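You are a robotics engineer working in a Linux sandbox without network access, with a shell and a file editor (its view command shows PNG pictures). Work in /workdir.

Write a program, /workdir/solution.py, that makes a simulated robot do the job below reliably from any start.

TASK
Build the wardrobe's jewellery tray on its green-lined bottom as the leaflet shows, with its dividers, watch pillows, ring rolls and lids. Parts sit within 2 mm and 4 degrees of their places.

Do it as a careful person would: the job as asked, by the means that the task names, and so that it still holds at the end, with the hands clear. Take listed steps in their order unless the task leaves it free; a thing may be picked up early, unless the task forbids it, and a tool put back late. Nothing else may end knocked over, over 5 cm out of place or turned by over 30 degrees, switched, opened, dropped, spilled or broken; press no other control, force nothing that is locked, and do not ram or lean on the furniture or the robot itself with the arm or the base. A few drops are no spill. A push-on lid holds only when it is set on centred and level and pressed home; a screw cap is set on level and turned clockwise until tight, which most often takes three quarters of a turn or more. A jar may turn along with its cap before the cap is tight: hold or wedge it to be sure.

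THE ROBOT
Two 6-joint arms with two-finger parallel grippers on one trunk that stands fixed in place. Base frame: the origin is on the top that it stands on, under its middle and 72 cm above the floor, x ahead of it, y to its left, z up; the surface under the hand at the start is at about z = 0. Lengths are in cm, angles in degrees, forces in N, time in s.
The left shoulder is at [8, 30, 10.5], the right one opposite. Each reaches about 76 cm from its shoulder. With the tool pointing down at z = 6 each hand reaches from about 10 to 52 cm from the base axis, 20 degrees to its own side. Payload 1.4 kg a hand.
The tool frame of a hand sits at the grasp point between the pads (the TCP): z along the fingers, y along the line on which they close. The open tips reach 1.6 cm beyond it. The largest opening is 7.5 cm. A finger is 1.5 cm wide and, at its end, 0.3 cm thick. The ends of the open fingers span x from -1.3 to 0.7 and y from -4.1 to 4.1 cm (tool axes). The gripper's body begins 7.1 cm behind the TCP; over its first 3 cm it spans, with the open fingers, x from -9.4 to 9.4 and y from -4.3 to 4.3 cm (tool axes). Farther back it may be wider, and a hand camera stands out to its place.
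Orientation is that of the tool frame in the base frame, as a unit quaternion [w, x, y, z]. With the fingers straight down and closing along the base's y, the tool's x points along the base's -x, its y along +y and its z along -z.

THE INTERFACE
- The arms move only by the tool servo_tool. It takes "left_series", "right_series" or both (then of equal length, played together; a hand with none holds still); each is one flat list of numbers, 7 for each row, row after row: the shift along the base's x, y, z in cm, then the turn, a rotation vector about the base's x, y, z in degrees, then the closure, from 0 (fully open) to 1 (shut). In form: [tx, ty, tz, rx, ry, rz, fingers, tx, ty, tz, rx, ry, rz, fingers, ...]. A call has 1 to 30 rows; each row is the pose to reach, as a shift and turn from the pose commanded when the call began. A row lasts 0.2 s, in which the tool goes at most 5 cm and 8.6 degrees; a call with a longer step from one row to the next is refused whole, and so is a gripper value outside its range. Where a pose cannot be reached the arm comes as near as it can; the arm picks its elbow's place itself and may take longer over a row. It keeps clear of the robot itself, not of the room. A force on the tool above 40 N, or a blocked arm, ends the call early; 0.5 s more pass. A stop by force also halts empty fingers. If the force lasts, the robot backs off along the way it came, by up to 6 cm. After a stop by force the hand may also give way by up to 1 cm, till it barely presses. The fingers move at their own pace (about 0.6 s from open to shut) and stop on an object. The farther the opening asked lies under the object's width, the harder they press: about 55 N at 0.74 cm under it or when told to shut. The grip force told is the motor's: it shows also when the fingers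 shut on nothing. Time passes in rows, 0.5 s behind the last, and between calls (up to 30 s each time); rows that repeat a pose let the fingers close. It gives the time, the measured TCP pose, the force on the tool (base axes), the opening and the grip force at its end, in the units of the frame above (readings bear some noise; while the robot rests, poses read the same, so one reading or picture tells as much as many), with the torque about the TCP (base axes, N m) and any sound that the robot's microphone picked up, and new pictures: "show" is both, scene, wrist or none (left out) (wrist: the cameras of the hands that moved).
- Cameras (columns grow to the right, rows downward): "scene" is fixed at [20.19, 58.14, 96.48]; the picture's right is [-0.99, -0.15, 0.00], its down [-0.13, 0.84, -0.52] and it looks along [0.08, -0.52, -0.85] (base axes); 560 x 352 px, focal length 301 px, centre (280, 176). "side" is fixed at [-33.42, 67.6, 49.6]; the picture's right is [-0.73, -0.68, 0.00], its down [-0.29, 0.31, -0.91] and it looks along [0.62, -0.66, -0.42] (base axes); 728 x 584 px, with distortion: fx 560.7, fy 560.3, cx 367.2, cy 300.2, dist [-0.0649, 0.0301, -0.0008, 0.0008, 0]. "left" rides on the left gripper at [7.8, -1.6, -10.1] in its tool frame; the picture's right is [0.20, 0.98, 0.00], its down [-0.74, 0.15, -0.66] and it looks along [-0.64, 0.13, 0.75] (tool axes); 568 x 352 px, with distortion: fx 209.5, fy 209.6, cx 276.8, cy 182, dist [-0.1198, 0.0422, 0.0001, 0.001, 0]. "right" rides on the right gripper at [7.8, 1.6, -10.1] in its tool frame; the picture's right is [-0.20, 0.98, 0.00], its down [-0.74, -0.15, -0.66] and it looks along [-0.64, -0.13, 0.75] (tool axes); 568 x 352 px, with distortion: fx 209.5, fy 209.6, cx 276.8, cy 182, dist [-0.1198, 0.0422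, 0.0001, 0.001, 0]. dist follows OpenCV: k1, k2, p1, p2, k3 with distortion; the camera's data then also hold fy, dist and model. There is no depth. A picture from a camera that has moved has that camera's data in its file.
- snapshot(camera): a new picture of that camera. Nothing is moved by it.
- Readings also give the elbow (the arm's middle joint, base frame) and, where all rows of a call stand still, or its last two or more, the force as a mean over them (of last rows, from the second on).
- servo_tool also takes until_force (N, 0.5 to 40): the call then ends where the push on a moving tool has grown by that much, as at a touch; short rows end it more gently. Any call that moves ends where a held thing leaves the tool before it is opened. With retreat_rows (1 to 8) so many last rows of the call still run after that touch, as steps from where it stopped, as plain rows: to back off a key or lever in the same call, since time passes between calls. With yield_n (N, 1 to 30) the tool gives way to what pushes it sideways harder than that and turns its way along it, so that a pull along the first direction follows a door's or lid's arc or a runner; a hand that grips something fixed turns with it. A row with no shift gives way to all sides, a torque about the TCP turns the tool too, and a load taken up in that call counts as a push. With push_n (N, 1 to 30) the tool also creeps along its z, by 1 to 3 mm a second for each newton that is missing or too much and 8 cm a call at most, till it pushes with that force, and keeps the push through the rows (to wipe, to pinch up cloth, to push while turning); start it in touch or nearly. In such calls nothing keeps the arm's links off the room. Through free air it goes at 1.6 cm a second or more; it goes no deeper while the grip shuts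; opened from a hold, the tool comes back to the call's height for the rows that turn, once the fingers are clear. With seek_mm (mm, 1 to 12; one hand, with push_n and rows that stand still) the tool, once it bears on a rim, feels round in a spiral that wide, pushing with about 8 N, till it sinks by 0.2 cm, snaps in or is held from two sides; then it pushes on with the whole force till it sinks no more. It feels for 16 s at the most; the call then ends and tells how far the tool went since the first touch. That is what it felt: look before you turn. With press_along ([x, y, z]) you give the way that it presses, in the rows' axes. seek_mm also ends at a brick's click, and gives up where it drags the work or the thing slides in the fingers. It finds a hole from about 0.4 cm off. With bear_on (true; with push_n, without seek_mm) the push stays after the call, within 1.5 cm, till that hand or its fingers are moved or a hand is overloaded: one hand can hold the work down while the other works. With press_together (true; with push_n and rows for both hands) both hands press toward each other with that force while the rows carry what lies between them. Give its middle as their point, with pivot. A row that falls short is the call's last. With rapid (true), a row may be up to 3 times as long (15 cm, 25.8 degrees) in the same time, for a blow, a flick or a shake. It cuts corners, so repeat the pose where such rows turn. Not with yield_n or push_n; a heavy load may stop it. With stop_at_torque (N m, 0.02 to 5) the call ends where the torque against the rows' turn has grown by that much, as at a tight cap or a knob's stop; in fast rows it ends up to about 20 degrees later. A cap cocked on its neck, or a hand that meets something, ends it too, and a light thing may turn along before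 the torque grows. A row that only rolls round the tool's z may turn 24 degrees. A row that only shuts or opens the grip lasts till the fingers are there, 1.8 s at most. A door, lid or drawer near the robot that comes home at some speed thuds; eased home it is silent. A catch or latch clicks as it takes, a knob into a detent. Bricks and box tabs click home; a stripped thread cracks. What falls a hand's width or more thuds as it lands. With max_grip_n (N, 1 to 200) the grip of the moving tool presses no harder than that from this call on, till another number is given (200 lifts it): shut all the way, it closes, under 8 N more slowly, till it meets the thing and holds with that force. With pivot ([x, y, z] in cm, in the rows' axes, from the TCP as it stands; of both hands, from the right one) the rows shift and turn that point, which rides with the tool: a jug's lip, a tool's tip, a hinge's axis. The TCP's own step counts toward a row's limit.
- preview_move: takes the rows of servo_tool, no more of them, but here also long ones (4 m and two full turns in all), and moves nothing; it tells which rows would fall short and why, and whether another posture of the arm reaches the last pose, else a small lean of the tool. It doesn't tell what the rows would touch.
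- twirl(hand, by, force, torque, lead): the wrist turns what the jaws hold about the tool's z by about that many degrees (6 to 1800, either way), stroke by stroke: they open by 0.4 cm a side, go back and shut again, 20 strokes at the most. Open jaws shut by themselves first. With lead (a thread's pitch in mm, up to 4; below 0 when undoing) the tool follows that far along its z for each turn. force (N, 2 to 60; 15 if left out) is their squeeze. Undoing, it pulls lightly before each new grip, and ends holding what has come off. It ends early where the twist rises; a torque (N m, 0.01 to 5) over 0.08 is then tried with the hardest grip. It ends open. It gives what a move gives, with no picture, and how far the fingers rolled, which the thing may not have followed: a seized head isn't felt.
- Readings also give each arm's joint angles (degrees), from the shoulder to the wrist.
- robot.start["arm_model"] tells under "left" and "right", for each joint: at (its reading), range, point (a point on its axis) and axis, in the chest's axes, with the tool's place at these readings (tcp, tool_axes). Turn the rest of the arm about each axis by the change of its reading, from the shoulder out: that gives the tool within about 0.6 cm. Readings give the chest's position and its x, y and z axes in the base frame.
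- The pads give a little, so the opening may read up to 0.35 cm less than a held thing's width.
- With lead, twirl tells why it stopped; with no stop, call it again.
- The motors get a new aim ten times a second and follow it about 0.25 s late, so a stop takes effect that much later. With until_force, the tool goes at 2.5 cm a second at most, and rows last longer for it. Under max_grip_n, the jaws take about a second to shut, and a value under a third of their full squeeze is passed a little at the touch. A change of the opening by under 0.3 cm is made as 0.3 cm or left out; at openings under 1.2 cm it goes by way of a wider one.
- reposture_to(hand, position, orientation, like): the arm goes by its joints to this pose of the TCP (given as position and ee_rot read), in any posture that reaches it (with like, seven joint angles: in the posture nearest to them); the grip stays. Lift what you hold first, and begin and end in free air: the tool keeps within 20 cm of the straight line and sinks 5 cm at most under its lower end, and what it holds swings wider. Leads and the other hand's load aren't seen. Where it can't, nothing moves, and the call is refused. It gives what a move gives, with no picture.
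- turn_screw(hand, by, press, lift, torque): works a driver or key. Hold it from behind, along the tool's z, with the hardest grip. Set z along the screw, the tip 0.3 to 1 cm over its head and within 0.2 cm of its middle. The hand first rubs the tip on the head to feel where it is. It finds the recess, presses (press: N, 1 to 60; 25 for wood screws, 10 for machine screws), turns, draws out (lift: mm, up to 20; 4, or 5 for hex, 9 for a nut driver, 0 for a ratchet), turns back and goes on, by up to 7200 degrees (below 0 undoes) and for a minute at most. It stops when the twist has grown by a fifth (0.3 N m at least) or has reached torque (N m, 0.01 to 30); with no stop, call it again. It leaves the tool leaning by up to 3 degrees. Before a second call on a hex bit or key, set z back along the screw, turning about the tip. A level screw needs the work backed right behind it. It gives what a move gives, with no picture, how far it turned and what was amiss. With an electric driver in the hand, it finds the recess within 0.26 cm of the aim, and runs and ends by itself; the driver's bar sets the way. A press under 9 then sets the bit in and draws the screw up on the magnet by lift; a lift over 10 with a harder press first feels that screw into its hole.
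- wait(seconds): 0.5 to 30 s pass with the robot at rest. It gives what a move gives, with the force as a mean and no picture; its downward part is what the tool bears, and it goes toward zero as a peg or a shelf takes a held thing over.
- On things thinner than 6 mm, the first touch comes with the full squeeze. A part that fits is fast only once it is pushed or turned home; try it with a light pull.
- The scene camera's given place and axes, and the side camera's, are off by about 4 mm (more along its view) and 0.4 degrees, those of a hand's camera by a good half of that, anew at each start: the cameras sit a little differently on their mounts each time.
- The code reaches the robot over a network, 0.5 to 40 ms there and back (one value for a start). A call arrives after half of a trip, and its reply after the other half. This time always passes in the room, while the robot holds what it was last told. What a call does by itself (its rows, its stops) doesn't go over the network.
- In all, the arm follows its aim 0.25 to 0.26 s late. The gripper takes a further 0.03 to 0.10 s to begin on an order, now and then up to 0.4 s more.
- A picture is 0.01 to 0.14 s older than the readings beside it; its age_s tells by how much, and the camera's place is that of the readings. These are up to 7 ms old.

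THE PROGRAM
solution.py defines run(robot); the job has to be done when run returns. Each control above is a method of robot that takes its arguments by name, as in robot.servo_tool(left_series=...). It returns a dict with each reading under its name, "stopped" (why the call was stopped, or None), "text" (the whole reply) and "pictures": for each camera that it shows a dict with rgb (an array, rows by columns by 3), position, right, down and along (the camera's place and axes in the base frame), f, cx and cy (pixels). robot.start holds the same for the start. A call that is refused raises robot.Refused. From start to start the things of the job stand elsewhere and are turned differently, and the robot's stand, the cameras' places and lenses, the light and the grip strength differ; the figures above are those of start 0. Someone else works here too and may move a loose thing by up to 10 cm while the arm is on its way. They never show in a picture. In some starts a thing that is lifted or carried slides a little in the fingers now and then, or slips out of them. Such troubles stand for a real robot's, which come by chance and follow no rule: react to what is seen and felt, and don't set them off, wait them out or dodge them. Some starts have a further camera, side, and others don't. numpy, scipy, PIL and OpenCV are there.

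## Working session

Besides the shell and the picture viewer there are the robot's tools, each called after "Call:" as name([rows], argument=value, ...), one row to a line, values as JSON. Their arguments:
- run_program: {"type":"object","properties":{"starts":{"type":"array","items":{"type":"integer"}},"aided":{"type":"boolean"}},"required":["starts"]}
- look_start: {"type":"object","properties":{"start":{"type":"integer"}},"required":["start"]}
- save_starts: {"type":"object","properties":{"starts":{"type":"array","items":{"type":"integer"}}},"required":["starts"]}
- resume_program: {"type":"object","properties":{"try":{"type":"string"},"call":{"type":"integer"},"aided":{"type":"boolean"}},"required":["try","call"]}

Start 0 reads:
t: 0.0
left_position: [39.82, 29.52, 12.08]
left_ee_rot: [-0.001, 0.001, 1.0, -0.003]
left_wrist_force: [1.8, -0.2, 0.1]
left_ft_torque: [0.0, 0.03, 0.02]
left_gripper_width: 7.5
left_grip_force: 0.0
left_joint angles: [0.6, 24.9, 0.0, 75.1, 80.1, 89.6, 0.5]
left_elbow: [19.09, 29.88, 34.4]
right_position: [39.73, -29.58, 12.45]
right_ee_rot: [-0.007, 0.001, 1.0, 0.003]
right_wrist_force: [0.3, 0.1, 0.4]
right_ft_torque: [-0.02, -0.02, 0.01]
right_gripper_width: 7.5
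right_grip_force: 0.1
right_joint angles: [0.5, 25.5, 0.0, 73.6, 81.8, 89.7, 0.6]
right_elbow: [19.4, -29.89, 34.31]
chest position: [-0.01, 0.02, 10.49]
chest axes: [[1.0, 0.0, 0.0], [0.0, 1.0, 0.0], [0.0, 0.0, 1.0]]
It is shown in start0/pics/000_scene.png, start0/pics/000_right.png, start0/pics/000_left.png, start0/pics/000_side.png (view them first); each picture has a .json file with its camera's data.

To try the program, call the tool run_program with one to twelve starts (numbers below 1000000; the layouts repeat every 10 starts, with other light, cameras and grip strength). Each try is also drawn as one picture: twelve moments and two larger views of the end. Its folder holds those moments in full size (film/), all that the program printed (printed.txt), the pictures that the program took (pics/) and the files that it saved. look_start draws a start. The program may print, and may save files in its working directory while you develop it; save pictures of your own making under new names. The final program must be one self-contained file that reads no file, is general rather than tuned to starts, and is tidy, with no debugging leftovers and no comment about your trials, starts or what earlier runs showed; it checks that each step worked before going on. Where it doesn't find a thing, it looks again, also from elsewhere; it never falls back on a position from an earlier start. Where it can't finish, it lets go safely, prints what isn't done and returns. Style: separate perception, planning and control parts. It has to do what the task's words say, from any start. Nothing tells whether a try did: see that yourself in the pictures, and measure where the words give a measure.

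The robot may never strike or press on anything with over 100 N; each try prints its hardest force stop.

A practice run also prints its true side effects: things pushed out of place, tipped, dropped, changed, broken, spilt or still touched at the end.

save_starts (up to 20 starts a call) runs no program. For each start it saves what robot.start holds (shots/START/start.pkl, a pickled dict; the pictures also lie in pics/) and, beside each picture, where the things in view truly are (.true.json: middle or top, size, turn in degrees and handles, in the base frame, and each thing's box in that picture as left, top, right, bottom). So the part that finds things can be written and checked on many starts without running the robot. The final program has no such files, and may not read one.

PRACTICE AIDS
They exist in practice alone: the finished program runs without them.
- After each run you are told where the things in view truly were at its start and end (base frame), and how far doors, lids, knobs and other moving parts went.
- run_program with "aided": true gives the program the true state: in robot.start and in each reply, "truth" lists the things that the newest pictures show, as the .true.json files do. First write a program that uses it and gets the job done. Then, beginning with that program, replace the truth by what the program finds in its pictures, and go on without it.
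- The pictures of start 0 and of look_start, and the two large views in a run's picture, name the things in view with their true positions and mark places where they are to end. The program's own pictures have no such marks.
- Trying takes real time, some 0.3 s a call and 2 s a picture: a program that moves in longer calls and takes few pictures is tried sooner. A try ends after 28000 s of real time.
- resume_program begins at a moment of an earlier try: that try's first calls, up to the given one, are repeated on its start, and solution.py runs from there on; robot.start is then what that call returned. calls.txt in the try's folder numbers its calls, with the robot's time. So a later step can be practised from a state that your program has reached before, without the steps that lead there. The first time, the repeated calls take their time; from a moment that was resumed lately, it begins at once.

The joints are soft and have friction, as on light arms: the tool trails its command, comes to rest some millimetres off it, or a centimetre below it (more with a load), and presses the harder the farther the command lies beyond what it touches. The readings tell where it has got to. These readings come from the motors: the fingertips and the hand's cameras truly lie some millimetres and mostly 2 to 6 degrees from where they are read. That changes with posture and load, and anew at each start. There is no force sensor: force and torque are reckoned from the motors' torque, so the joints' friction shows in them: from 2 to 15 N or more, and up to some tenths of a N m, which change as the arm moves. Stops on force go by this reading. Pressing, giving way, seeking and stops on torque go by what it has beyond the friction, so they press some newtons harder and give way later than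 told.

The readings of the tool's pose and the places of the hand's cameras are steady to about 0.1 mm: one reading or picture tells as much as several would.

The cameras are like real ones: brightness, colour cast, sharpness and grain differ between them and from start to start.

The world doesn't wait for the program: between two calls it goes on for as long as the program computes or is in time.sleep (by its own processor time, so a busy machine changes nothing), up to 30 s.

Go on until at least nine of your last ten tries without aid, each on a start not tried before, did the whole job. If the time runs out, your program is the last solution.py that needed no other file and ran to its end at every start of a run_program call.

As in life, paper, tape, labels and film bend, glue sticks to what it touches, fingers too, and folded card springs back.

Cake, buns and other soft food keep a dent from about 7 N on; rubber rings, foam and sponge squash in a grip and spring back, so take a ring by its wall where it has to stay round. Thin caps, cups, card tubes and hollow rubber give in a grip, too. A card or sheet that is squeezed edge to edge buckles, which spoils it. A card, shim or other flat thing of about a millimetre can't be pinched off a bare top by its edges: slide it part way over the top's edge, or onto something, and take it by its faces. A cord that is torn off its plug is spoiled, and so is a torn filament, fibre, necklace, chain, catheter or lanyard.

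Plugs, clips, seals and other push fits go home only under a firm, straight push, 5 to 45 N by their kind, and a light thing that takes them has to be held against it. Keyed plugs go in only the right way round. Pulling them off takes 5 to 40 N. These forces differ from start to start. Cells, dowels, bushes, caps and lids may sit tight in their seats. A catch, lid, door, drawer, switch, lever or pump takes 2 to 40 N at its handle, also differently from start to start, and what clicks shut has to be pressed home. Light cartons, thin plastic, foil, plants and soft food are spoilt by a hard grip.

```bash
cd /workdir; ls -laR . | head -60; nproc; free -g; python3 -V; pip list 2>/dev/null | head -60
```

```text
.:
total 16
drwxr-xr-x  4 agent agent 4096 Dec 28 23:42 .
drwxr-xr-x 22 root  root  4096 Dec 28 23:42 ..
drwxr-xr-x  2 agent agent 4096 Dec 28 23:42 pics
drwxr-xr-x  3 agent agent 4096 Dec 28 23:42 start0

./pics:
total 8
drwxr-xr-x 2 agent agent 4096 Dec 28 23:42 .
drwxr-xr-x 4 agent agent 4096 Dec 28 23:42 ..

./start0:
total 12
drwxr-xr-x 3 agent agent 4096 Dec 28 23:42 .
drwxr-xr-x 4 agent agent 4096 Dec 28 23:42 ..
drwxr-xr-x 2 agent agent 4096 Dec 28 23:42 pics

./start0/pics:
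total 1556
drwxr-xr-x 2 agent agent   4096 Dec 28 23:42 .
drwxr-xr-x 3 agent agent   4096 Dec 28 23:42 ..
-rw-r--r-- 1 agent agent    273 Jan  1  1970 000_left.json
-rw-r--r-- 1 agent agent 275930 Jan  1  1970 000_left.png
-rw-r--r-- 1 agent agent    274 Jan  1  1970 000_right.json
-rw-r--r-- 1 agent agent 279751 Jan  1  1970 000_right.png
-rw-r--r-- 1 agent agent    195 Jan  1  1970 000_scene.json
-rw-r--r-- 1 agent agent 331248 Jan  1  1970 000_scene.png
-rw-r--r-- 1 agent agent    274 Jan  1  1970 000_side.json
-rw-r--r-- 1 agent agent 672013 Jan  1  1970 000_side.png
2
               total        used        free      shared  buff/cache   available
Mem:               3           0           3           0           0           3
Swap:              0           0           0
Python 3.13.15
```

View /workdir/start0/pics/000_scene.png

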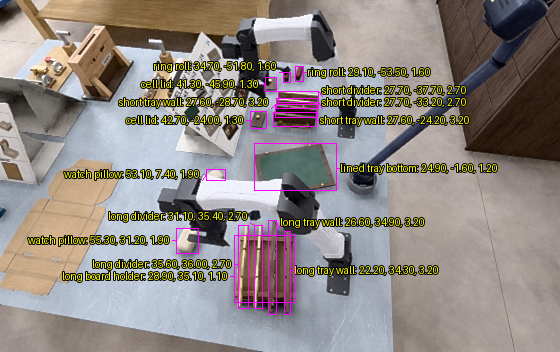

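View /workdir/start0/pics/000_right.png

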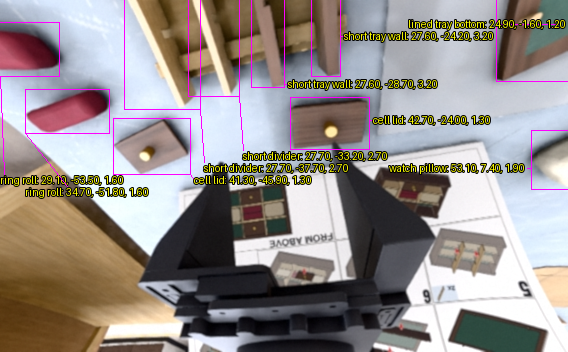

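View /workdir/start0/pics/000_left.png

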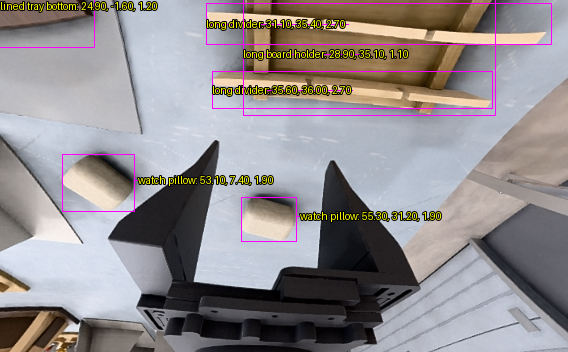

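View /workdir/start0/pics/000_side.png

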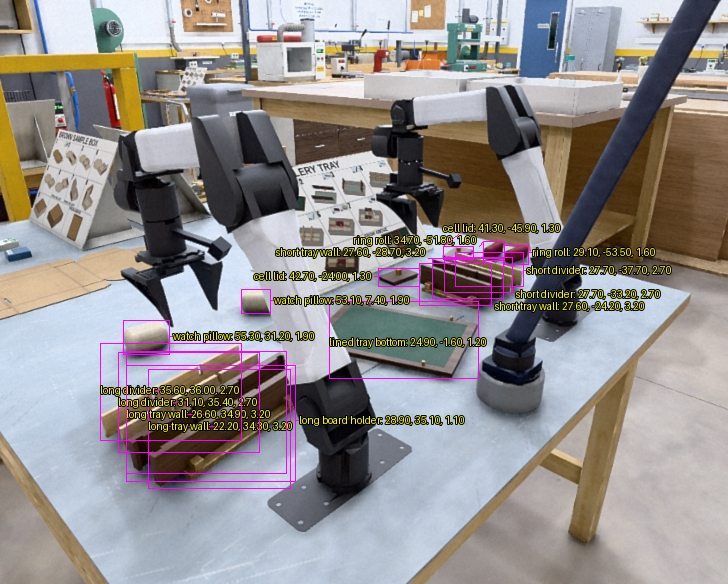

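Call:
save_starts(starts=[0,1,2,3,4,5,6,7,8,9,10,11,12,13,14,15,16,17,18,19])

```text
shots/0: start.pkl, pics/000_scene.true.json, pics/000_right.true.json, pics/000_left.true.json, pics/000_side.true.json
shots/1: start.pkl, pics/000_scene.true.json, pics/000_right.true.json, pics/000_left.true.json, pics/000_side.true.json
shots/2: start.pkl, pics/000_scene.true.json, pics/000_right.true.json, pics/000_left.true.json, pics/000_side.true.json
shots/3: start.pkl, pics/000_scene.true.json, pics/000_right.true.json, pics/000_left.true.json, pics/000_side.true.json
shots/4: start.pkl, pics/000_scene.true.json, pics/000_right.true.json, pics/000_left.true.json, pics/000_side.true.json
shots/5: start.pkl, pics/000_scene.true.json, pics/000_right.true.json, pics/000_left.true.json, pics/000_side.true.json
shots/6: start.pkl, pics/000_scene.true.json, pics/000_right.true.json, pics/000_left.true.json, pics/000_side.true.json
shots/7: start.pkl, pics/000_scene.true.json, pics/000_right.true.json, pics/000_left.true.json, pics/000_side.true.json
shots/8: start.pkl, pics/000_scene.true.json, pics/000_right.true.json, pics/000_left.true.json, pics/000_side.true.json
shots/9: start.pkl, pics/000_scene.true.json, pics/000_right.true.json, pics/000_left.true.json, pics/000_side.true.json
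shots/10: start.pkl, pics/000_scene.true.json, pics/000_right.true.json, pics/000_left.true.json, pics/000_side.true.json
shots/11: start.pkl, pics/000_scene.true.json, pics/000_right.true.json, pics/000_left.true.json, pics/000_side.true.json
shots/12: start.pkl, pics/000_scene.true.json, pics/000_right.true.json, pics/000_left.true.json, pics/000_side.true.json
shots/13: start.pkl, pics/000_scene.true.json, pics/000_right.true.json, pics/000_left.true.json, pics/000_side.true.json
shots/14: start.pkl, pics/000_scene.true.json, pics/000_right.true.json, pics/000_left.true.json, pics/000_side.true.json
shots/15: start.pkl, pics/000_scene.true.json, pics/000_right.true.json, pics/000_left.true.json, pics/000_side.true.json
shots/16: start.pkl, pics/000_scene.true.json, pics/000_right.true.json, pics/000_left.true.json, pics/000_side.true.json
shots/17: start.pkl, pics/000_scene.true.json, pics/000_right.true.json, pics/000_left.true.json, pics/000_side.true.json
shots/18: start.pkl, pics/000_scene.true.json, pics/000_right.true.json, pics/000_left.true.json, pics/000_side.true.json
shots/19: start.pkl, pics/000_scene.true.json, pics/000_right.true.json, pics/000_left.true.json, pics/000_side.true.json
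```

```bash
cd /workdir; cat start0/pics/*.json; python3 -c "
import numpy, scipy, cv2, PIL
print(numpy.__version__, scipy.__version__, cv2.__version__, PIL.__version__)"; python3 -c "import matplotlib" ; python3 -c "import torch"; python3 -c "import sklearn"; python3 -c "import numba"; which gcc g++ cc
```

```text
{"position": [32.13, 27.99, 22.19], "right": [-0.2028, 0.9792, -0.0064], "down": [0.7406, 0.1576, 0.6532], "along": [0.6407, 0.1277, -0.7572], "f": 209.5, "cx": 276.8, "cy": 182.0, "fy": 209.6, "dist": [-0.1198, 0.0422, 0.0001, 0.001, 0], "model": "radial", "age_s": 0.023}{"position": [32.13, -27.97, 22.63], "right": [0.2042, 0.9789, 0.0025], "down": [0.7486, -0.1578, 0.6441], "along": [0.6308, -0.1297, -0.7649], "f": 209.5, "cx": 276.8, "cy": 182.0, "fy": 209.6, "dist": [-0.1198, 0.0422, 0.0001, 0.001, 0], "model": "radial", "age_s": 0.035}{"position": [20.19, 58.14, 96.48], "right": [-0.9889, -0.1487, 0.0], "down": [-0.1269, 0.8436, -0.5218], "along": [0.0776, -0.516, -0.8531], "f": 300.7, "cx": 280.0, "cy": 176.0, "age_s": 0.102}{"position": [-33.42, 67.6, 49.6], "right": [-0.7286, -0.6849, 0.0], "down": [-0.2881, 0.3065, -0.9072], "along": [0.6214, -0.6611, -0.4206], "f": 560.7, "cx": 367.2, "cy": 300.2, "fy": 560.3, "dist": [-0.0649, 0.0301, -0.0008, 0.0008, 0], "model": "radial", "age_s": 0.118}2.3.5 1.16.1 4.12.0 12.3.0Traceback (most recent call last):
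  File "<string>", line 1, in <module>
    import matplotlib
ModuleNotFoundError: No module named 'matplotlib'
Traceback (most recent call last):
  File "<string>", line 1, in <module>
    import torch
ModuleNotFoundError: No module named 'torch'
Traceback (most recent call last):
  File "<string>", line 1, in <module>
    import sklearn
ModuleNotFoundError: No module named 'sklearn'
Traceback (most recent call last):
  File "<string>", line 1, in <module>
    import numba
ModuleNotFoundError: No module named 'numba'
which: no gcc in (/usr/local/sbin:/usr/local/bin:/usr/sbin:/usr/bin:/sbin:/bin)
which: no g++ in (/usr/local/sbin:/usr/local/bin:/usr/sbin:/usr/bin:/sbin:/bin)
which: no cc in (/usr/local/sbin:/usr/local/bin:/usr/sbin:/usr/bin:/sbin:/bin)
```

```bash
cd /workdir; ls shots/0 shots/0/pics; cat shots/0/pics/000_scene.true.json; echo; python3 -c "
import pickle
d=pickle.load(open('shots/0/start.pkl','rb'))
for k,v in d.items():
    if k=='pictures':
        for c,p in v.items():
            print(c,{a:(b.shape if hasattr(b,'shape') else b) for a,b in p.items()})
    else: print(k,':',v)
"
```

```text
shots/0:
pics
start.pkl

shots/0/pics:
000_left.json
000_left.png
000_left.true.json
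000_right.json
000_right.png
000_right.true.json
000_scene.json
000_scene.png
000_scene.true.json
000_side.json
000_side.png
000_side.true.json
{"time_s": 0.0, "things": [{"name": "lined tray bottom", "centre": [24.9, -1.6, 1.2], "size": [27.0, 19.0, 1.8], "yaw": -160.0, "tilt": 0, "foot_top_z": [0.3, 2.1], "box": [254, 143, 336, 190]}, {"name": "long tray wall", "centre": [22.2, 34.3, 3.2], "size": [27.0, 1.2, 4.5], "yaw": -83.0, "tilt": 0, "foot_top_z": [0.9, 5.4], "box": [284, 231, 290, 314]}, {"name": "short tray wall", "centre": [27.6, -24.2, 3.2], "size": [17.3, 1.0, 4.5], "yaw": -179.0, "tilt": 0, "foot_top_z": [0.9, 5.4], "box": [273, 112, 316, 126]}, {"name": "long divider", "centre": [31.1, 35.4, 2.7], "size": [24.5, 0.6, 3.6], "yaw": -83.0, "tilt": 0, "foot_top_z": [0.9, 4.5], "box": [254, 225, 262, 308]}, {"name": "short divider", "centre": [27.7, -33.2, 2.7], "size": [17.3, 0.6, 3.6], "yaw": 1.0, "tilt": 0, "foot_top_z": [0.9, 4.5], "box": [276, 98, 318, 108]}, {"name": "watch pillow", "centre": [55.3, 31.2, 1.9], "size": [7.2, 5.0, 3.8], "yaw": -100.0, "tilt": 0, "foot_top_z": [0.0, 3.8], "box": [176, 228, 198, 253]}, {"name": "ring roll", "centre": [29.1, -53.5, 1.6], "size": [7.6, 2.5, 3.2], "yaw": -97.0, "tilt": 0, "foot_top_z": [0.0, 3.2], "box": [295, 66, 303, 81]}, {"name": "cell lid", "centre": [42.7, -24.0, 1.3], "size": [8.3, 5.0, 2.6], "yaw": -95.0, "tilt": 0, "foot_top_z": [0.0, 2.6], "box": [250, 111, 266, 128]}, {"name": "long tray wall", "centre": [26.6, 34.9, 3.2], "size": [27.0, 1.2, 4.5], "yaw": 97.0, "tilt": 0, "foot_top_z": [0.9, 5.4], "box": [268, 220, 276, 314]}, {"name": "short tray wall", "centre": [27.6, -28.7, 3.2], "size": [17.3, 1.0, 4.5], "yaw": 1.0, "tilt": 0, "foot_top_z": [0.9, 5.4], "box": [275, 104, 317, 117]}, {"name": "long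 divider", "centre": [35.6, 36.0, 2.7], "size": [24.5, 0.6, 3.6], "yaw": -83.0, "tilt": 0, "foot_top_z": [0.9, 4.5], "box": [238, 225, 248, 308]}, {"name": "short divider", "centre": [27.7, -37.7, 2.7], "size": [17.3, 0.6, 3.6], "yaw": 1.0, "tilt": 0, "foot_top_z": [0.9, 4.5], "box": [278, 91, 318, 102]}, {"name": "watch pillow", "centre": [53.1, 7.4, 1.9], "size": [7.2, 5.0, 3.8], "yaw": 46.0, "tilt": 0, "foot_top_z": [0.0, 3.8], "box": [206, 169, 225, 180]}, {"name": "ring roll", "centre": [34.7, -51.8, 1.6], "size": [7.6, 2.5, 3.2], "yaw": -85.0, "tilt": 0, "foot_top_z": [0.0, 3.2], "box": [283, 72, 290, 82]}, {"name": "cell lid", "centre": [41.3, -45.9, 1.3], "size": [8.3, 5.0, 2.6], "yaw": 100.0, "tilt": 0, "foot_top_z": [0.0, 2.6], "box": [265, 77, 276, 91]}, {"name": "long board holder", "centre": [28.9, 35.1, 1.1], "size": [20.0, 17.5, 2.1], "yaw": -83.0, "tilt": 0, "foot_top_z": [0.0, 2.1], "box": [234, 235, 294, 302]}]}
stopped : None
text : t: 0.0
left_position: [39.82, 29.52, 12.08]
left_ee_rot: [-0.001, 0.001, 1.0, -0.003]
left_wrist_force: [1.8, -0.2, 0.1]
left_ft_torque: [0.0, 0.03, 0.02]
left_gripper_width: 7.5
left_grip_force: 0.0
left_joint angles: [0.6, 24.9, 0.0, 75.1, 80.1, 89.6, 0.5]
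left_elbow: [19.09, 29.88, 34.4]
right_position: [39.73, -29.58, 12.45]
right_ee_rot: [-0.007, 0.001, 1.0, 0.003]
right_wrist_force: [0.3, 0.1, 0.4]
right_ft_torque: [-0.02, -0.02, 0.01]
right_gripper_width: 7.5
right_grip_force: 0.1
right_joint angles: [0.5, 25.5, 0.0, 73.6, 81.8, 89.7, 0.6]
right_elbow: [19.4, -29.89, 34.31]
chest position: [-0.01, 0.02, 10.49]
chest axes: [[1.0, 0.0, 0.0], [0.0, 1.0, 0.0], [0.0, 0.0, 1.0]]
t : 0.0
left_position : [39.82, 29.52, 12.08]
left_ee_rot : [-0.001, 0.001, 1.0, -0.003]
left_wrist_force : [1.8, -0.2, 0.1]
left_ft_torque : [0.0, 0.03, 0.02]
left_gripper_width : 7.5
left_grip_force : 0.0
left_joint angles : [0.6, 24.9, 0.0, 75.1, 80.1, 89.6, 0.5]
left_elbow : [19.09, 29.88, 34.4]
right_position : [39.73, -29.58, 12.45]
right_ee_rot : [-0.007, 0.001, 1.0, 0.003]
right_wrist_force : [0.3, 0.1, 0.4]
right_ft_torque : [-0.02, -0.02, 0.01]
right_gripper_width : 7.5
right_grip_force : 0.1
right_joint angles : [0.5, 25.5, 0.0, 73.6, 81.8, 89.7, 0.6]
right_elbow : [19.4, -29.89, 34.31]
chest position : [-0.01, 0.02, 10.49]
chest axes : [[1.0, 0.0, 0.0], [0.0, 1.0, 0.0], [0.0, 0.0, 1.0]]
scene {'position': (3,), 'right': (3,), 'down': (3,), 'along': (3,), 'f': 300.7, 'cx': 280.0, 'cy': 176.0, 'age_s': 0.102, 'rgb': (352, 560, 3)}
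right {'position': (3,), 'right': (3,), 'down': (3,), 'along': (3,), 'f': 209.5, 'cx': 276.8, 'cy': 182.0, 'fy': 209.6, 'dist': (5,), 'model': 'radial', 'age_s': 0.035, 'rgb': (352, 568, 3)}
left {'position': (3,), 'right': (3,), 'down': (3,), 'along': (3,), 'f': 209.5, 'cx': 276.8, 'cy': 182.0, 'fy': 209.6, 'dist': (5,), 'model': 'radial', 'age_s': 0.023, 'rgb': (352, 568, 3)}
side {'position': (3,), 'right': (3,), 'down': (3,), 'along': (3,), 'f': 560.7, 'cx': 367.2, 'cy': 300.2, 'fy': 560.3, 'dist': (5,), 'model': 'radial', 'age_s': 0.118, 'rgb': (584, 728, 3)}
arm_model : {'left': {'at': [0.56, 24.92, 0.0, 75.07, 80.13, 89.59, 0.49], 'range': [[-148.0, 173.0], [-88.0, 118.0], [0.0, 0.0], [2.0, 175.0], [-88.0, 88.0], [2.0, 178.0], [-118.0, 118.0]], 'point': [[6.0, 30.0, -4.09], [8.0, 29.98, 0.0], [8.0, 29.98, 0.0], [19.12, 29.87, 23.95], [44.29, 29.63, 25.61], [48.23, 29.59, 18.2], [44.27, 29.6, 14.68]], 'axis': [[0.0, 0.0, -1.0], [0.0097, 1.0, 0.0], [0.0, 0.0, 0.0], [0.0097, 1.0, 0.0], [0.0097, 1.0, 0.0], [1.0, -0.0097, -0.0021], [0.0022, 0.0072, 1.0]], 'slides': [False, False, False, False, False, False, False], 'tcp': [39.84, 29.51, 1.59], 'tool_axes': [[-1.0, 0.0011, 0.0022], [0.0011, 1.0, -0.0072], [-0.0022, -0.0072, -1.0]]}, 'right': {'at': [0.46, 25.49, 0.0, 73.56, 81.8, 89.65, 0.57], 'range': [[-148.0, 173.0], [-88.0, 118.0], [0.0, 0.0], [2.0, 175.0], [-88.0, 88.0], [2.0, 178.0], [-118.0, 118.0]], 'point': [[6.0, -30.0, -4.09], [8.0, -29.98, 0.0], [8.0, -29.98, 0.0], [19.36, -29.89, 23.83], [44.5, -29.69, 25.91], [48.34, -29.66, 18.45], [44.34, -29.67, 14.98]], 'axis': [[0.0, 0.0, 1.0], [-0.008, 1.0, 0.0], [0.0, 0.0, 0.0], [-0.008, 1.0, 0.0], [-0.008, 1.0, 0.0], [-0.9999, -0.008, 0.0148], [-0.0148, 0.0059, -0.9999]], 'slides': [False, False, False, False, False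, False, False], 'tcp': [39.74, -29.58, 1.95], 'tool_axes': [[-0.9999, 0.002, 0.0148], [0.0021, 1.0, 0.0059], [-0.0148, 0.0059, -0.9999]]}}
```

```bash
cd /workdir; mkdir -p tmp; cat > tools.py <<'E'
import pickle, json, numpy as np, cv2
def load(s): return pickle.load(open(f'/workdir/shots/{s}/start.pkl','rb'))
def truth(s):
    out={}
    import glob
    seen=[]
    for f in sorted(glob.glob(f'/workdir/shots/{s}/pics/*.true.json')):
        for t in json.load(open(f))['things']:
            key=(t['name'],tuple(t['centre']))
            if key not in out: out[key]=t
    return list(out.values())
def save(path,rgb,scale=1,interp=cv2.INTER_CUBIC):
    if scale!=1: rgb=cv2.resize(rgb,None,fx=scale,fy=scale,interpolation=interp)
    cv2.imwrite(path,rgb[...,::-1] if rgb.ndim==3 else rgb)
E
python3 -c "
from tools import *
for s in range(20):
    d=load(s)
    print('---',s,list(d['pictures']), d['left_position'], d['right_position'],d['pictures']['scene']['position'],d['pictures']['scene']['rgb'].shape,d['pictures']['scene']['f'],d['pictures']['left']['rgb'].shape,d['pictures']['left']['f'])
    if s<11:
      for t in sorted(truth(s),key=lambda t:t['name']): print('  ',t['name'],t['centre'],t['size'],t['yaw'],t['tilt'],{k:v for k,v in t.items() if k not in ('name','centre','size','yaw','tilt','box','foot_top_z')})
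ims=[load(s)['pictures']['scene']['rgb'] for s in range(10)]
ims=[cv2.resize(i,(560,352)) for i in ims]
save('tmp/a.png',np.vstack([np.hstack(ims[0:3]),np.hstack(ims[3:6]),np.hstack(ims[6:9]),np.hstack([ims[9],ims[9]*0,ims[9]*0])]))
"
```

```text
--- 0 ['scene', 'right', 'left', 'side'] [39.82, 29.52, 12.08] [39.73, -29.58, 12.45] [20.19 58.14 96.48] (352, 560, 3) 300.7 (352, 568, 3) 209.5
   cell lid [42.7, -24.0, 1.3] [8.3, 5.0, 2.6] -95.0 0 {}
   cell lid [41.3, -45.9, 1.3] [8.3, 5.0, 2.6] 100.0 0 {}
   lined tray bottom [24.9, -1.6, 1.2] [27.0, 19.0, 1.8] -160.0 0 {}
   long board holder [28.9, 35.1, 1.1] [20.0, 17.5, 2.1] -83.0 0 {}
   long divider [31.1, 35.4, 2.7] [24.5, 0.6, 3.6] -83.0 0 {}
   long divider [35.6, 36.0, 2.7] [24.5, 0.6, 3.6] -83.0 0 {}
   long tray wall [22.2, 34.3, 3.2] [27.0, 1.2, 4.5] -83.0 0 {}
   long tray wall [26.6, 34.9, 3.2] [27.0, 1.2, 4.5] 97.0 0 {}
   ring roll [29.1, -53.5, 1.6] [7.6, 2.5, 3.2] -97.0 0 {}
   ring roll [34.7, -51.8, 1.6] [7.6, 2.5, 3.2] -85.0 0 {}
   short divider [27.7, -33.2, 2.7] [17.3, 0.6, 3.6] 1.0 0 {}
   short divider [27.7, -37.7, 2.7] [17.3, 0.6, 3.6] 1.0 0 {}
   short tray wall [27.6, -24.2, 3.2] [17.3, 1.0, 4.5] -179.0 0 {}
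   short tray wall [27.6, -28.7, 3.2] [17.3, 1.0, 4.5] 1.0 0 {}
   watch pillow [55.3, 31.2, 1.9] [7.2, 5.0, 3.8] -100.0 0 {}
   watch pillow [53.1, 7.4, 1.9] [7.2, 5.0, 3.8] 46.0 0 {}
--- 1 ['scene', 'right', 'left', 'side'] [39.64, 29.58, 12.12] [39.74, -29.55, 12.37] [-17.48 -59.08  99.81] (352, 560, 3) 351.6 (352, 568, 3) 209.5
   cell lid [45.0, -41.1, 1.3] [8.3, 5.0, 2.6] -83.0 0 {}
   cell lid [25.4, -68.8, 1.3] [8.3, 5.0, 2.6] 177.0 0 {}
   lined tray bottom [32.5, -9.0, 1.2] [27.0, 19.0, 1.8] -176.0 0 {}
   long board holder [31.4, 19.1, 1.1] [20.0, 17.5, 2.1] -97.0 0 {}
   long divider [33.6, 18.9, 2.7] [24.5, 0.6, 3.6] -97.0 0 {}
   long divider [38.1, 18.3, 2.7] [24.5, 0.6, 3.6] -97.0 0 {}
   long tray wall [24.7, 20.0, 3.2] [27.0, 1.2, 4.5] -97.0 0 {}
   long tray wall [12.0, 5.3, 2.3] [27.0, 1.2, 4.5] 72.0 0 {}
   ring roll [12.1, -47.8, 1.6] [7.6, 2.5, 3.2] -161.0 0 {}
   ring roll [13.1, -59.1, 1.6] [7.6, 2.5, 3.2] -105.0 0 {}
   short divider [30.3, -47.5, 2.7] [17.3, 0.6, 3.6] -3.0 0 {}
   short divider [30.1, -52.0, 2.7] [17.3, 0.6, 3.6] -3.0 0 {}
   short tray wall [30.7, -38.5, 3.2] [17.3, 1.0, 4.5] 177.0 0 {}
   short tray wall [30.5, -43.0, 3.2] [17.3, 1.0, 4.5] -3.0 0 {}
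   watch pillow [59.2, 19.2, 1.9] [7.2, 5.0, 3.8] 81.0 0 {}
   watch pillow [57.3, 7.8, 1.9] [7.2, 5.0, 3.8] -148.0 0 {}
--- 2 ['scene', 'right', 'left', 'side'] [19.05, 62.75, 11.98] [39.52, -29.57, 12.56] [-19.39 -39.32  92.38] (352, 560, 3) 428.4 (352, 568, 3) 209.5
   cell lid [55.6, 21.5, 1.3] [8.3, 5.0, 2.6] -67.0 0 {}
   cell lid [57.0, 9.9, 1.3] [8.3, 5.0, 2.6] 91.0 0 {}
   lined tray bottom [31.7, 13.2, 1.2] [27.0, 19.0, 1.8] -93.0 0 {}
   long board holder [34.4, 50.0, 1.1] [20.0, 17.5, 2.1] -89.0 0 {}
   long divider [36.6, 50.1, 2.7] [24.5, 0.6, 3.6] -89.0 0 {}
   long divider [41.1, 50.2, 2.7] [24.5, 0.6, 3.6] -89.0 0 {}
   long tray wall [15.1, 46.5, 2.3] [27.0, 1.2, 4.5] -77.0 0 {}
   long tray wall [32.1, 50.0, 3.2] [27.0, 1.2, 4.5] 91.0 0 {}
   ring roll [12.5, 10.3, 1.6] [7.6, 2.5, 3.2] -11.0 0 {}
   ring roll [20.8, -29.8, 1.6] [7.6, 2.5, 3.2] -95.0 0 {}
   short divider [26.5, -16.1, 2.7] [17.3, 0.6, 3.6] 0.0 0 {}
   short divider [26.5, -20.6, 2.7] [17.3, 0.6, 3.6] 0.0 0 {}
   short tray wall [26.5, -7.1, 3.2] [17.3, 1.0, 4.5] 180.0 0 {}
   short tray wall [26.5, -11.6, 3.2] [17.3, 1.0, 4.5] 0.0 0 {}
   watch pillow [62.9, 34.3, 1.9] [7.2, 5.0, 3.8] 74.0 0 {}
   watch pillow [47.8, 32.7, 1.9] [7.2, 5.0, 3.8] -19.0 0 {}
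--- 3 ['scene', 'right', 'left', 'side'] [39.64, 29.51, 12.02] [39.6, -29.58, 12.41] [-15.6  -75.54 102.91] (352, 560, 3) 397.4 (352, 568, 3) 209.5
   cell lid [47.7, -25.2, 1.3] [8.3, 5.0, 2.6] 75.0 0 {}
   cell lid [37.6, -45.4, 1.3] [8.3, 5.0, 2.6] -86.0 0 {}
   lined tray bottom [28.9, -22.8, 1.2] [27.0, 19.0, 1.8] -91.0 0 {}
   long divider [19.7, 9.1, 2.7] [24.5, 0.6, 3.6] -102.0 0 {}
   long divider [24.1, 8.2, 2.7] [24.5, 0.6, 3.6] -102.0 0 {}
   long tray wall [55.6, 9.7, 2.3] [27.0, 1.2, 4.5] -87.0 0 {}
   long tray wall [15.3, 10.1, 3.2] [27.0, 1.2, 4.5] 78.0 0 {}
   ring roll [3.1, -48.2, 1.6] [7.6, 2.5, 3.2] -49.0 0 {}
   ring roll [24.2, -71.1, 1.6] [7.6, 2.5, 3.2] -33.0 0 {}
   short board holder [23.5, -51.7, 1.1] [17.5, 14.0, 2.1] -81.0 0 {}
   short divider [23.8, -53.9, 2.7] [17.3, 0.6, 3.6] 9.0 0 {}
   short divider [24.5, -58.3, 2.7] [17.3, 0.6, 3.6] 9.0 0 {}
   short tray wall [22.4, -45.0, 3.2] [17.3, 1.0, 4.5] -171.0 0 {}
   short tray wall [23.1, -49.5, 3.2] [17.3, 1.0, 4.5] 9.0 0 {}
   watch pillow [41.3, 14.2, 1.9] [7.2, 5.0, 3.8] 116.0 0 {}
   watch pillow [4.6, -10.7, 1.9] [7.2, 5.0, 3.8] 170.0 0 {}
--- 4 ['scene', 'right', 'left', 'side'] [39.65, 29.57, 12.73] [39.48, -29.57, 12.78] [-15.1  -24.37  94.29] (352, 560, 3) 384.3 (352, 568, 3) 209.5
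   cell lid [14.1, 1.4, 1.3] [8.3, 5.0, 2.6] 105.0 0 {}
   cell lid [42.8, -10.1, 1.3] [8.3, 5.0, 2.6] -93.0 0 {}
   leaflet [59.9, -10.0, 11.8] [42.0, 23.5, 23.6] -90.0 0 {}
   lined tray bottom [48.2, 24.6, 1.2] [27.0, 19.0, 1.8] -169.0 1 {}
   long divider [23.0, 55.7, 2.7] [24.5, 0.6, 3.6] -85.0 0 {}
   long divider [27.5, 56.1, 2.7] [24.5, 0.6, 3.6] -85.0 0 {}
   long tray wall [14.0, 55.0, 3.2] [27.0, 1.2, 4.5] -85.0 0 {}
   long tray wall [18.5, 55.3, 3.2] [27.0, 1.2, 4.5] 95.0 0 {}
   ring roll [28.4, -19.5, 1.6] [7.6, 2.5, 3.2] 148.0 0 {}
   ring roll [31.5, -27.4, 1.6] [7.6, 2.5, 3.2] 20.0 0 {}
   short divider [30.0, -6.7, 2.7] [17.3, 0.6, 3.6] -4.0 0 {}
   short divider [29.7, -11.2, 2.7] [17.3, 0.6, 3.6] -4.0 0 {}
   short tray wall [30.7, 2.2, 3.2] [17.3, 1.0, 4.5] 176.0 0 {}
   short tray wall [30.3, -2.2, 3.2] [17.3, 1.0, 4.5] -4.0 0 {}
   watch pillow [37.9, 64.1, 1.9] [7.2, 5.0, 3.8] 127.0 0 {}
   watch pillow [15.2, 19.8, 1.9] [7.2, 5.0, 3.8] 97.0 0 {}
--- 5 ['scene', 'right', 'left', 'side'] [39.75, 29.55, 11.17] [39.63, -29.57, 12.45] [97.18 19.51 90.34] (352, 560, 3) 430.8 (352, 568, 3) 209.5
   cell lid [54.0, 25.8, 1.3] [8.3, 5.0, 2.6] 145.0 0 {}
   cell lid [41.5, -28.6, 1.3] [8.3, 5.0, 2.6] 71.0 0 {}
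   lined tray bottom [31.9, 22.5, 1.2] [27.0, 19.0, 1.8] -91.0 0 {}
   long divider [31.2, 54.9, 2.7] [24.5, 0.6, 3.6] -87.0 0 {}
   long divider [35.7, 55.1, 2.7] [24.5, 0.6, 3.6] -87.0 0 {}
   long tray wall [22.3, 54.4, 3.2] [27.0, 1.2, 4.5] -87.0 0 {}
   long tray wall [5.8, 53.2, 2.3] [27.0, 1.2, 4.5] 45.0 0 {}
   ring roll [16.1, 16.5, 1.6] [7.6, 2.5, 3.2] -71.0 0 {}
   ring roll [21.2, -26.4, 1.6] [7.6, 2.5, 3.2] 171.0 0 {}
   short board holder [33.0, -8.6, 1.1] [17.5, 14.0, 2.1] -116.0 0 {}
   short divider [32.0, -10.7, 2.7] [17.3, 0.6, 3.6] -26.0 0 {}
   short divider [30.1, -14.7, 2.7] [17.3, 0.6, 3.6] -26.0 0 {}
   short tray wall [36.0, -2.6, 3.2] [17.3, 1.0, 4.5] 154.0 0 {}
   short tray wall [34.0, -6.6, 3.2] [17.3, 1.0, 4.5] -26.0 0 {}
   watch pillow [56.2, 55.5, 1.9] [7.2, 5.0, 3.8] -123.0 0 {}
   watch pillow [53.5, 35.9, 1.9] [7.2, 5.0, 3.8] -76.0 0 {}
--- 6 ['scene', 'right', 'left', 'side'] [39.62, 29.57, 12.1] [39.69, -29.52, 12.44] [ 88.04 -32.5   72.27] (352, 560, 3) 378.1 (352, 568, 3) 209.5
   cell lid [44.7, 2.5, 1.3] [8.3, 5.0, 2.6] -92.0 0 {}
   cell lid [36.0, -8.7, 1.3] [8.3, 5.0, 2.6] -77.0 0 {}
   lined tray bottom [33.1, 22.5, 1.2] [27.0, 19.0, 1.8] -90.0 0 {}
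   long divider [17.1, 53.4, 2.7] [24.5, 0.6, 3.6] -113.0 0 {}
   long divider [21.3, 51.7, 2.7] [24.5, 0.6, 3.6] -113.0 0 {}
   long tray wall [4.0, 63.7, 0.6] [27.0, 1.2, 4.5] -107.0 90 {}
   long tray wall [13.0, 55.2, 3.2] [27.0, 1.2, 4.5] 67.0 0 {}
   ring roll [7.6, 14.4, 1.6] [7.6, 2.5, 3.2] -151.0 0 {}
   ring roll [40.4, -23.4, 1.6] [7.6, 2.5, 3.2] -69.0 0 {}
   short board holder [20.2, -6.7, 1.1] [17.5, 14.0, 2.1] -72.0 0 {}
   short divider [20.9, -8.8, 2.7] [17.3, 0.6, 3.6] 18.0 0 {}
   short divider [22.3, -13.1, 2.7] [17.3, 0.6, 3.6] 18.0 0 {}
   short tray wall [18.2, -0.2, 3.2] [17.3, 1.0, 4.5] -162.0 0 {}
   short tray wall [19.6, -4.5, 3.2] [17.3, 1.0, 4.5] 18.0 0 {}
   watch pillow [51.7, 55.1, 1.9] [7.2, 5.0, 3.8] 94.0 0 {}
   watch pillow [49.8, 42.2, 1.9] [7.2, 5.0, 3.8] 2.0 0 {}
--- 7 ['scene', 'right', 'left', 'side'] [39.63, 29.59, 12.07] [39.61, -29.59, 12.42] [-8.97  2.81 63.73] (352, 560, 3) 239.7 (352, 568, 3) 209.5
   cell lid [43.5, 3.0, 1.3] [8.3, 5.0, 2.6] -90.0 0 {}
   cell lid [34.6, -21.2, 1.3] [8.3, 5.0, 2.6] -179.0 0 {}
   lined tray bottom [40.6, 27.2, 1.2] [27.0, 19.0, 1.8] 5.0 0 {}
   long board holder [31.2, 55.2, 1.1] [20.0, 17.5, 2.1] -91.0 0 {}
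   long divider [33.4, 55.2, 2.7] [24.5, 0.6, 3.6] -91.0 0 {}
   long divider [37.9, 55.1, 2.7] [24.5, 0.6, 3.6] -91.0 0 {}
   long tray wall [24.4, 55.3, 3.2] [27.0, 1.2, 4.5] -91.0 0 {}
   long tray wall [4.4, 46.9, 2.3] [27.0, 1.2, 4.5] 143.0 0 {}
   ring roll [12.5, 7.3, 1.6] [7.6, 2.5, 3.2] -129.0 0 {}
   ring roll [28.3, -30.1, 1.6] [7.6, 2.5, 3.2] -122.0 0 {}
   short divider [30.5, -6.4, 2.7] [17.3, 0.6, 3.6] 3.0 0 {}
   short divider [30.7, -10.9, 2.7] [17.3, 0.6, 3.6] 3.0 0 {}
   short tray wall [30.1, 2.6, 3.2] [17.3, 1.0, 4.5] -177.0 0 {}
   short tray wall [30.3, -1.9, 3.2] [17.3, 1.0, 4.5] 3.0 0 {}
   watch pillow [47.4, 43.9, 1.9] [7.2, 5.0, 3.8] -162.0 0 {}
   watch pillow [57.0, 56.4, 1.9] [7.2, 5.0, 3.8] -31.0 0 {}
--- 8 ['scene', 'right', 'left', 'side'] [19.02, 62.81, 11.92] [39.69, -29.53, 12.44] [31.35 80.87 99.08] (352, 560, 3) 306.9 (352, 568, 3) 209.5
   cell lid [43.5, 3.0, 1.3] [8.3, 5.0, 2.6] -90.0 0 {}
   cell lid [43.4, -10.5, 1.3] [8.3, 5.0, 2.6] -96.0 0 {}
   lined tray bottom [26.5, 22.7, 1.2] [27.0, 19.0, 1.8] 86.0 0 {}
   long board holder [28.7, 57.2, 1.1] [20.0, 17.5, 2.1] -98.0 0 {}
   long divider [31.0, 56.9, 2.7] [24.5, 0.6, 3.6] -98.0 0 {}
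   long divider [35.4, 56.2, 2.7] [24.5, 0.6, 3.6] -98.0 0 {}
   long tray wall [8.7, 52.5, 2.3] [27.0, 1.2, 4.5] 55.0 0 {}
   long tray wall [53.4, 37.3, 2.3] [27.0, 1.2, 4.5] 96.0 0 {}
   ring roll [30.9, -23.0, 1.6] [7.6, 2.5, 3.2] -39.0 0 {}
   ring roll [41.9, -28.8, 1.6] [7.6, 2.5, 3.2] -38.0 0 {}
   short divider [26.4, -6.7, 2.7] [17.3, 0.6, 3.6] 4.0 0 {}
   short divider [26.7, -11.2, 2.7] [17.3, 0.6, 3.6] 4.0 0 {}
   short tray wall [25.9, 2.3, 3.2] [17.3, 1.0, 4.5] -176.0 0 {}
   short tray wall [26.2, -2.2, 3.2] [17.3, 1.0, 4.5] 4.0 0 {}
   watch pillow [43.2, 55.2, 1.9] [7.2, 5.0, 3.8] -92.0 0 {}
   watch pillow [60.9, 51.3, 1.9] [7.2, 5.0, 3.8] -114.0 0 {}
--- 9 ['scene', 'right', 'left', 'side'] [39.75, 29.5, 12.1] [39.68, -29.57, 12.47] [81.77 71.03 79.86] (352, 560, 3) 373.4 (352, 568, 3) 209.5
   cell lid [38.7, -2.1, 1.3] [8.3, 5.0, 2.6] -90.0 0 {}
   cell lid [38.6, -12.0, 1.3] [8.3, 5.0, 2.6] -92.0 0 {}
   leaflet [56.3, -17.4, 11.8] [42.0, 23.5, 23.6] -93.0 0 {}
   lined tray bottom [29.0, 20.0, 1.2] [27.0, 19.0, 1.8] 10.0 0 {}
   long divider [27.8, 55.1, 2.7] [24.5, 0.6, 3.6] -86.0 0 {}
   long divider [32.3, 55.4, 2.7] [24.5, 0.6, 3.6] -86.0 0 {}
   long tray wall [18.8, 54.4, 3.2] [27.0, 1.2, 4.5] -86.0 0 {}
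   long tray wall [1.6, 49.1, 2.3] [27.0, 1.2, 4.5] 73.0 0 {}
   ring roll [23.7, -33.7, 1.6] [7.6, 2.5, 3.2] -156.0 0 {}
   ring roll [36.7, -23.7, 1.6] [7.6, 2.5, 3.2] 46.0 0 {}
   short divider [20.2, -15.4, 2.7] [17.3, 0.6, 3.6] -22.0 0 {}
   short divider [18.5, -19.6, 2.7] [17.3, 0.6, 3.6] -22.0 0 {}
   short tray wall [23.7, -7.1, 3.2] [17.3, 1.0, 4.5] 158.0 0 {}
   short tray wall [21.9, -11.2, 3.2] [17.3, 1.0, 4.5] -22.0 0 {}
   watch pillow [44.2, 57.1, 1.9] [7.2, 5.0, 3.8] 3.0 0 {}
   watch pillow [49.4, 38.7, 1.9] [7.2, 5.0, 3.8] 69.0 0 {}
--- 10 ['scene', 'right', 'left', 'side'] [39.85, 29.5, 12.09] [39.75, -29.58, 12.46] [-52.68 110.71 122.42] (352, 560, 3) 483.6 (352, 568, 3) 209.5
   cell lid [42.7, -24.0, 1.3] [8.3, 5.0, 2.6] -95.0 0 {}
   cell lid [41.3, -45.9, 1.3] [8.3, 5.0, 2.6] 100.0 0 {}
   lined tray bottom [24.9, -1.6, 1.2] [27.0, 19.0, 1.8] -160.0 0 {}
   long board holder [28.9, 35.1, 1.1] [20.0, 17.5, 2.1] -83.0 0 {}
   long divider [31.1, 35.4, 2.7] [24.5, 0.6, 3.6] -83.0 0 {}
   long divider [35.6, 36.0, 2.7] [24.5, 0.6, 3.6] -83.0 0 {}
   long tray wall [22.2, 34.3, 3.2] [27.0, 1.2, 4.5] -83.0 0 {}
   long tray wall [26.6, 34.9, 3.2] [27.0, 1.2, 4.5] 97.0 0 {}
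   ring roll [29.1, -53.5, 1.6] [7.6, 2.5, 3.2] -97.0 0 {}
   ring roll [34.7, -51.8, 1.6] [7.6, 2.5, 3.2] -85.0 0 {}
   short divider [27.7, -33.2, 2.7] [17.3, 0.6, 3.6] 1.0 0 {}
   short divider [27.7, -37.7, 2.7] [17.3, 0.6, 3.6] 1.0 0 {}
   short tray wall [27.6, -24.2, 3.2] [17.3, 1.0, 4.5] -179.0 0 {}
   short tray wall [27.6, -28.7, 3.2] [17.3, 1.0, 4.5] 1.0 0 {}
   watch pillow [55.3, 31.2, 1.9] [7.2, 5.0, 3.8] -100.0 0 {}
   watch pillow [53.1, 7.4, 1.9] [7.2, 5.0, 3.8] 46.0 0 {}
--- 11 ['scene', 'right', 'left', 'side'] [39.68, 29.56, 12.09] [39.71, -29.54, 12.36] [-20.94 -65.22  94.51] (352, 560, 3) 367.8 (352, 568, 3) 209.5
--- 12 ['scene', 'right', 'left', 'side'] [19.03, 62.77, 11.96] [39.51, -29.58, 12.55] [ -3.47 -39.62 100.23] (352, 560, 3) 389.8 (352, 568, 3) 209.5
--- 13 ['scene', 'right', 'left', 'side'] [39.62, 29.52, 12.02] [39.59, -29.57, 12.39] [ -8.09 -78.51 103.61] (352, 560, 3) 385.7 (352, 568, 3) 209.5
--- 14 ['scene', 'right', 'left', 'side'] [39.65, 29.55, 12.72] [39.49, -29.54, 12.78] [111.38  10.51  74.67] (352, 560, 3) 462.6 (352, 568, 3) 209.5
--- 15 ['scene', 'right', 'left', 'side'] [39.75, 29.54, 11.18] [39.6, -29.59, 12.45] [-50.59 110.97 147.  ] (352, 560, 3) 483.6 (352, 568, 3) 209.5
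--- 16 ['scene', 'right', 'left', 'side'] [39.65, 29.59, 12.05] [39.66, -29.51, 12.42] [-61.42 111.94  91.16] (352, 560, 3) 483.6 (352, 568, 3) 209.5
--- 17 ['scene', 'right', 'left', 'side'] [39.63, 29.59, 12.08] [39.59, -29.58, 12.42] [-40.37  67.25  74.15] (352, 560, 3) 380.8 (352, 568, 3) 209.5
--- 18 ['scene', 'right', 'left', 'side'] [19.0, 62.82, 11.89] [39.71, -29.53, 12.41] [ -6.35 -27.47 101.07] (352, 560, 3) 351.4 (352, 568, 3) 209.5
--- 19 ['scene', 'right', 'left', 'side'] [39.73, 29.53, 12.09] [39.67, -29.56, 12.46] [-52.31 -60.2  100.42] (352, 560, 3) 483.6 (352, 568, 3) 209.5
```

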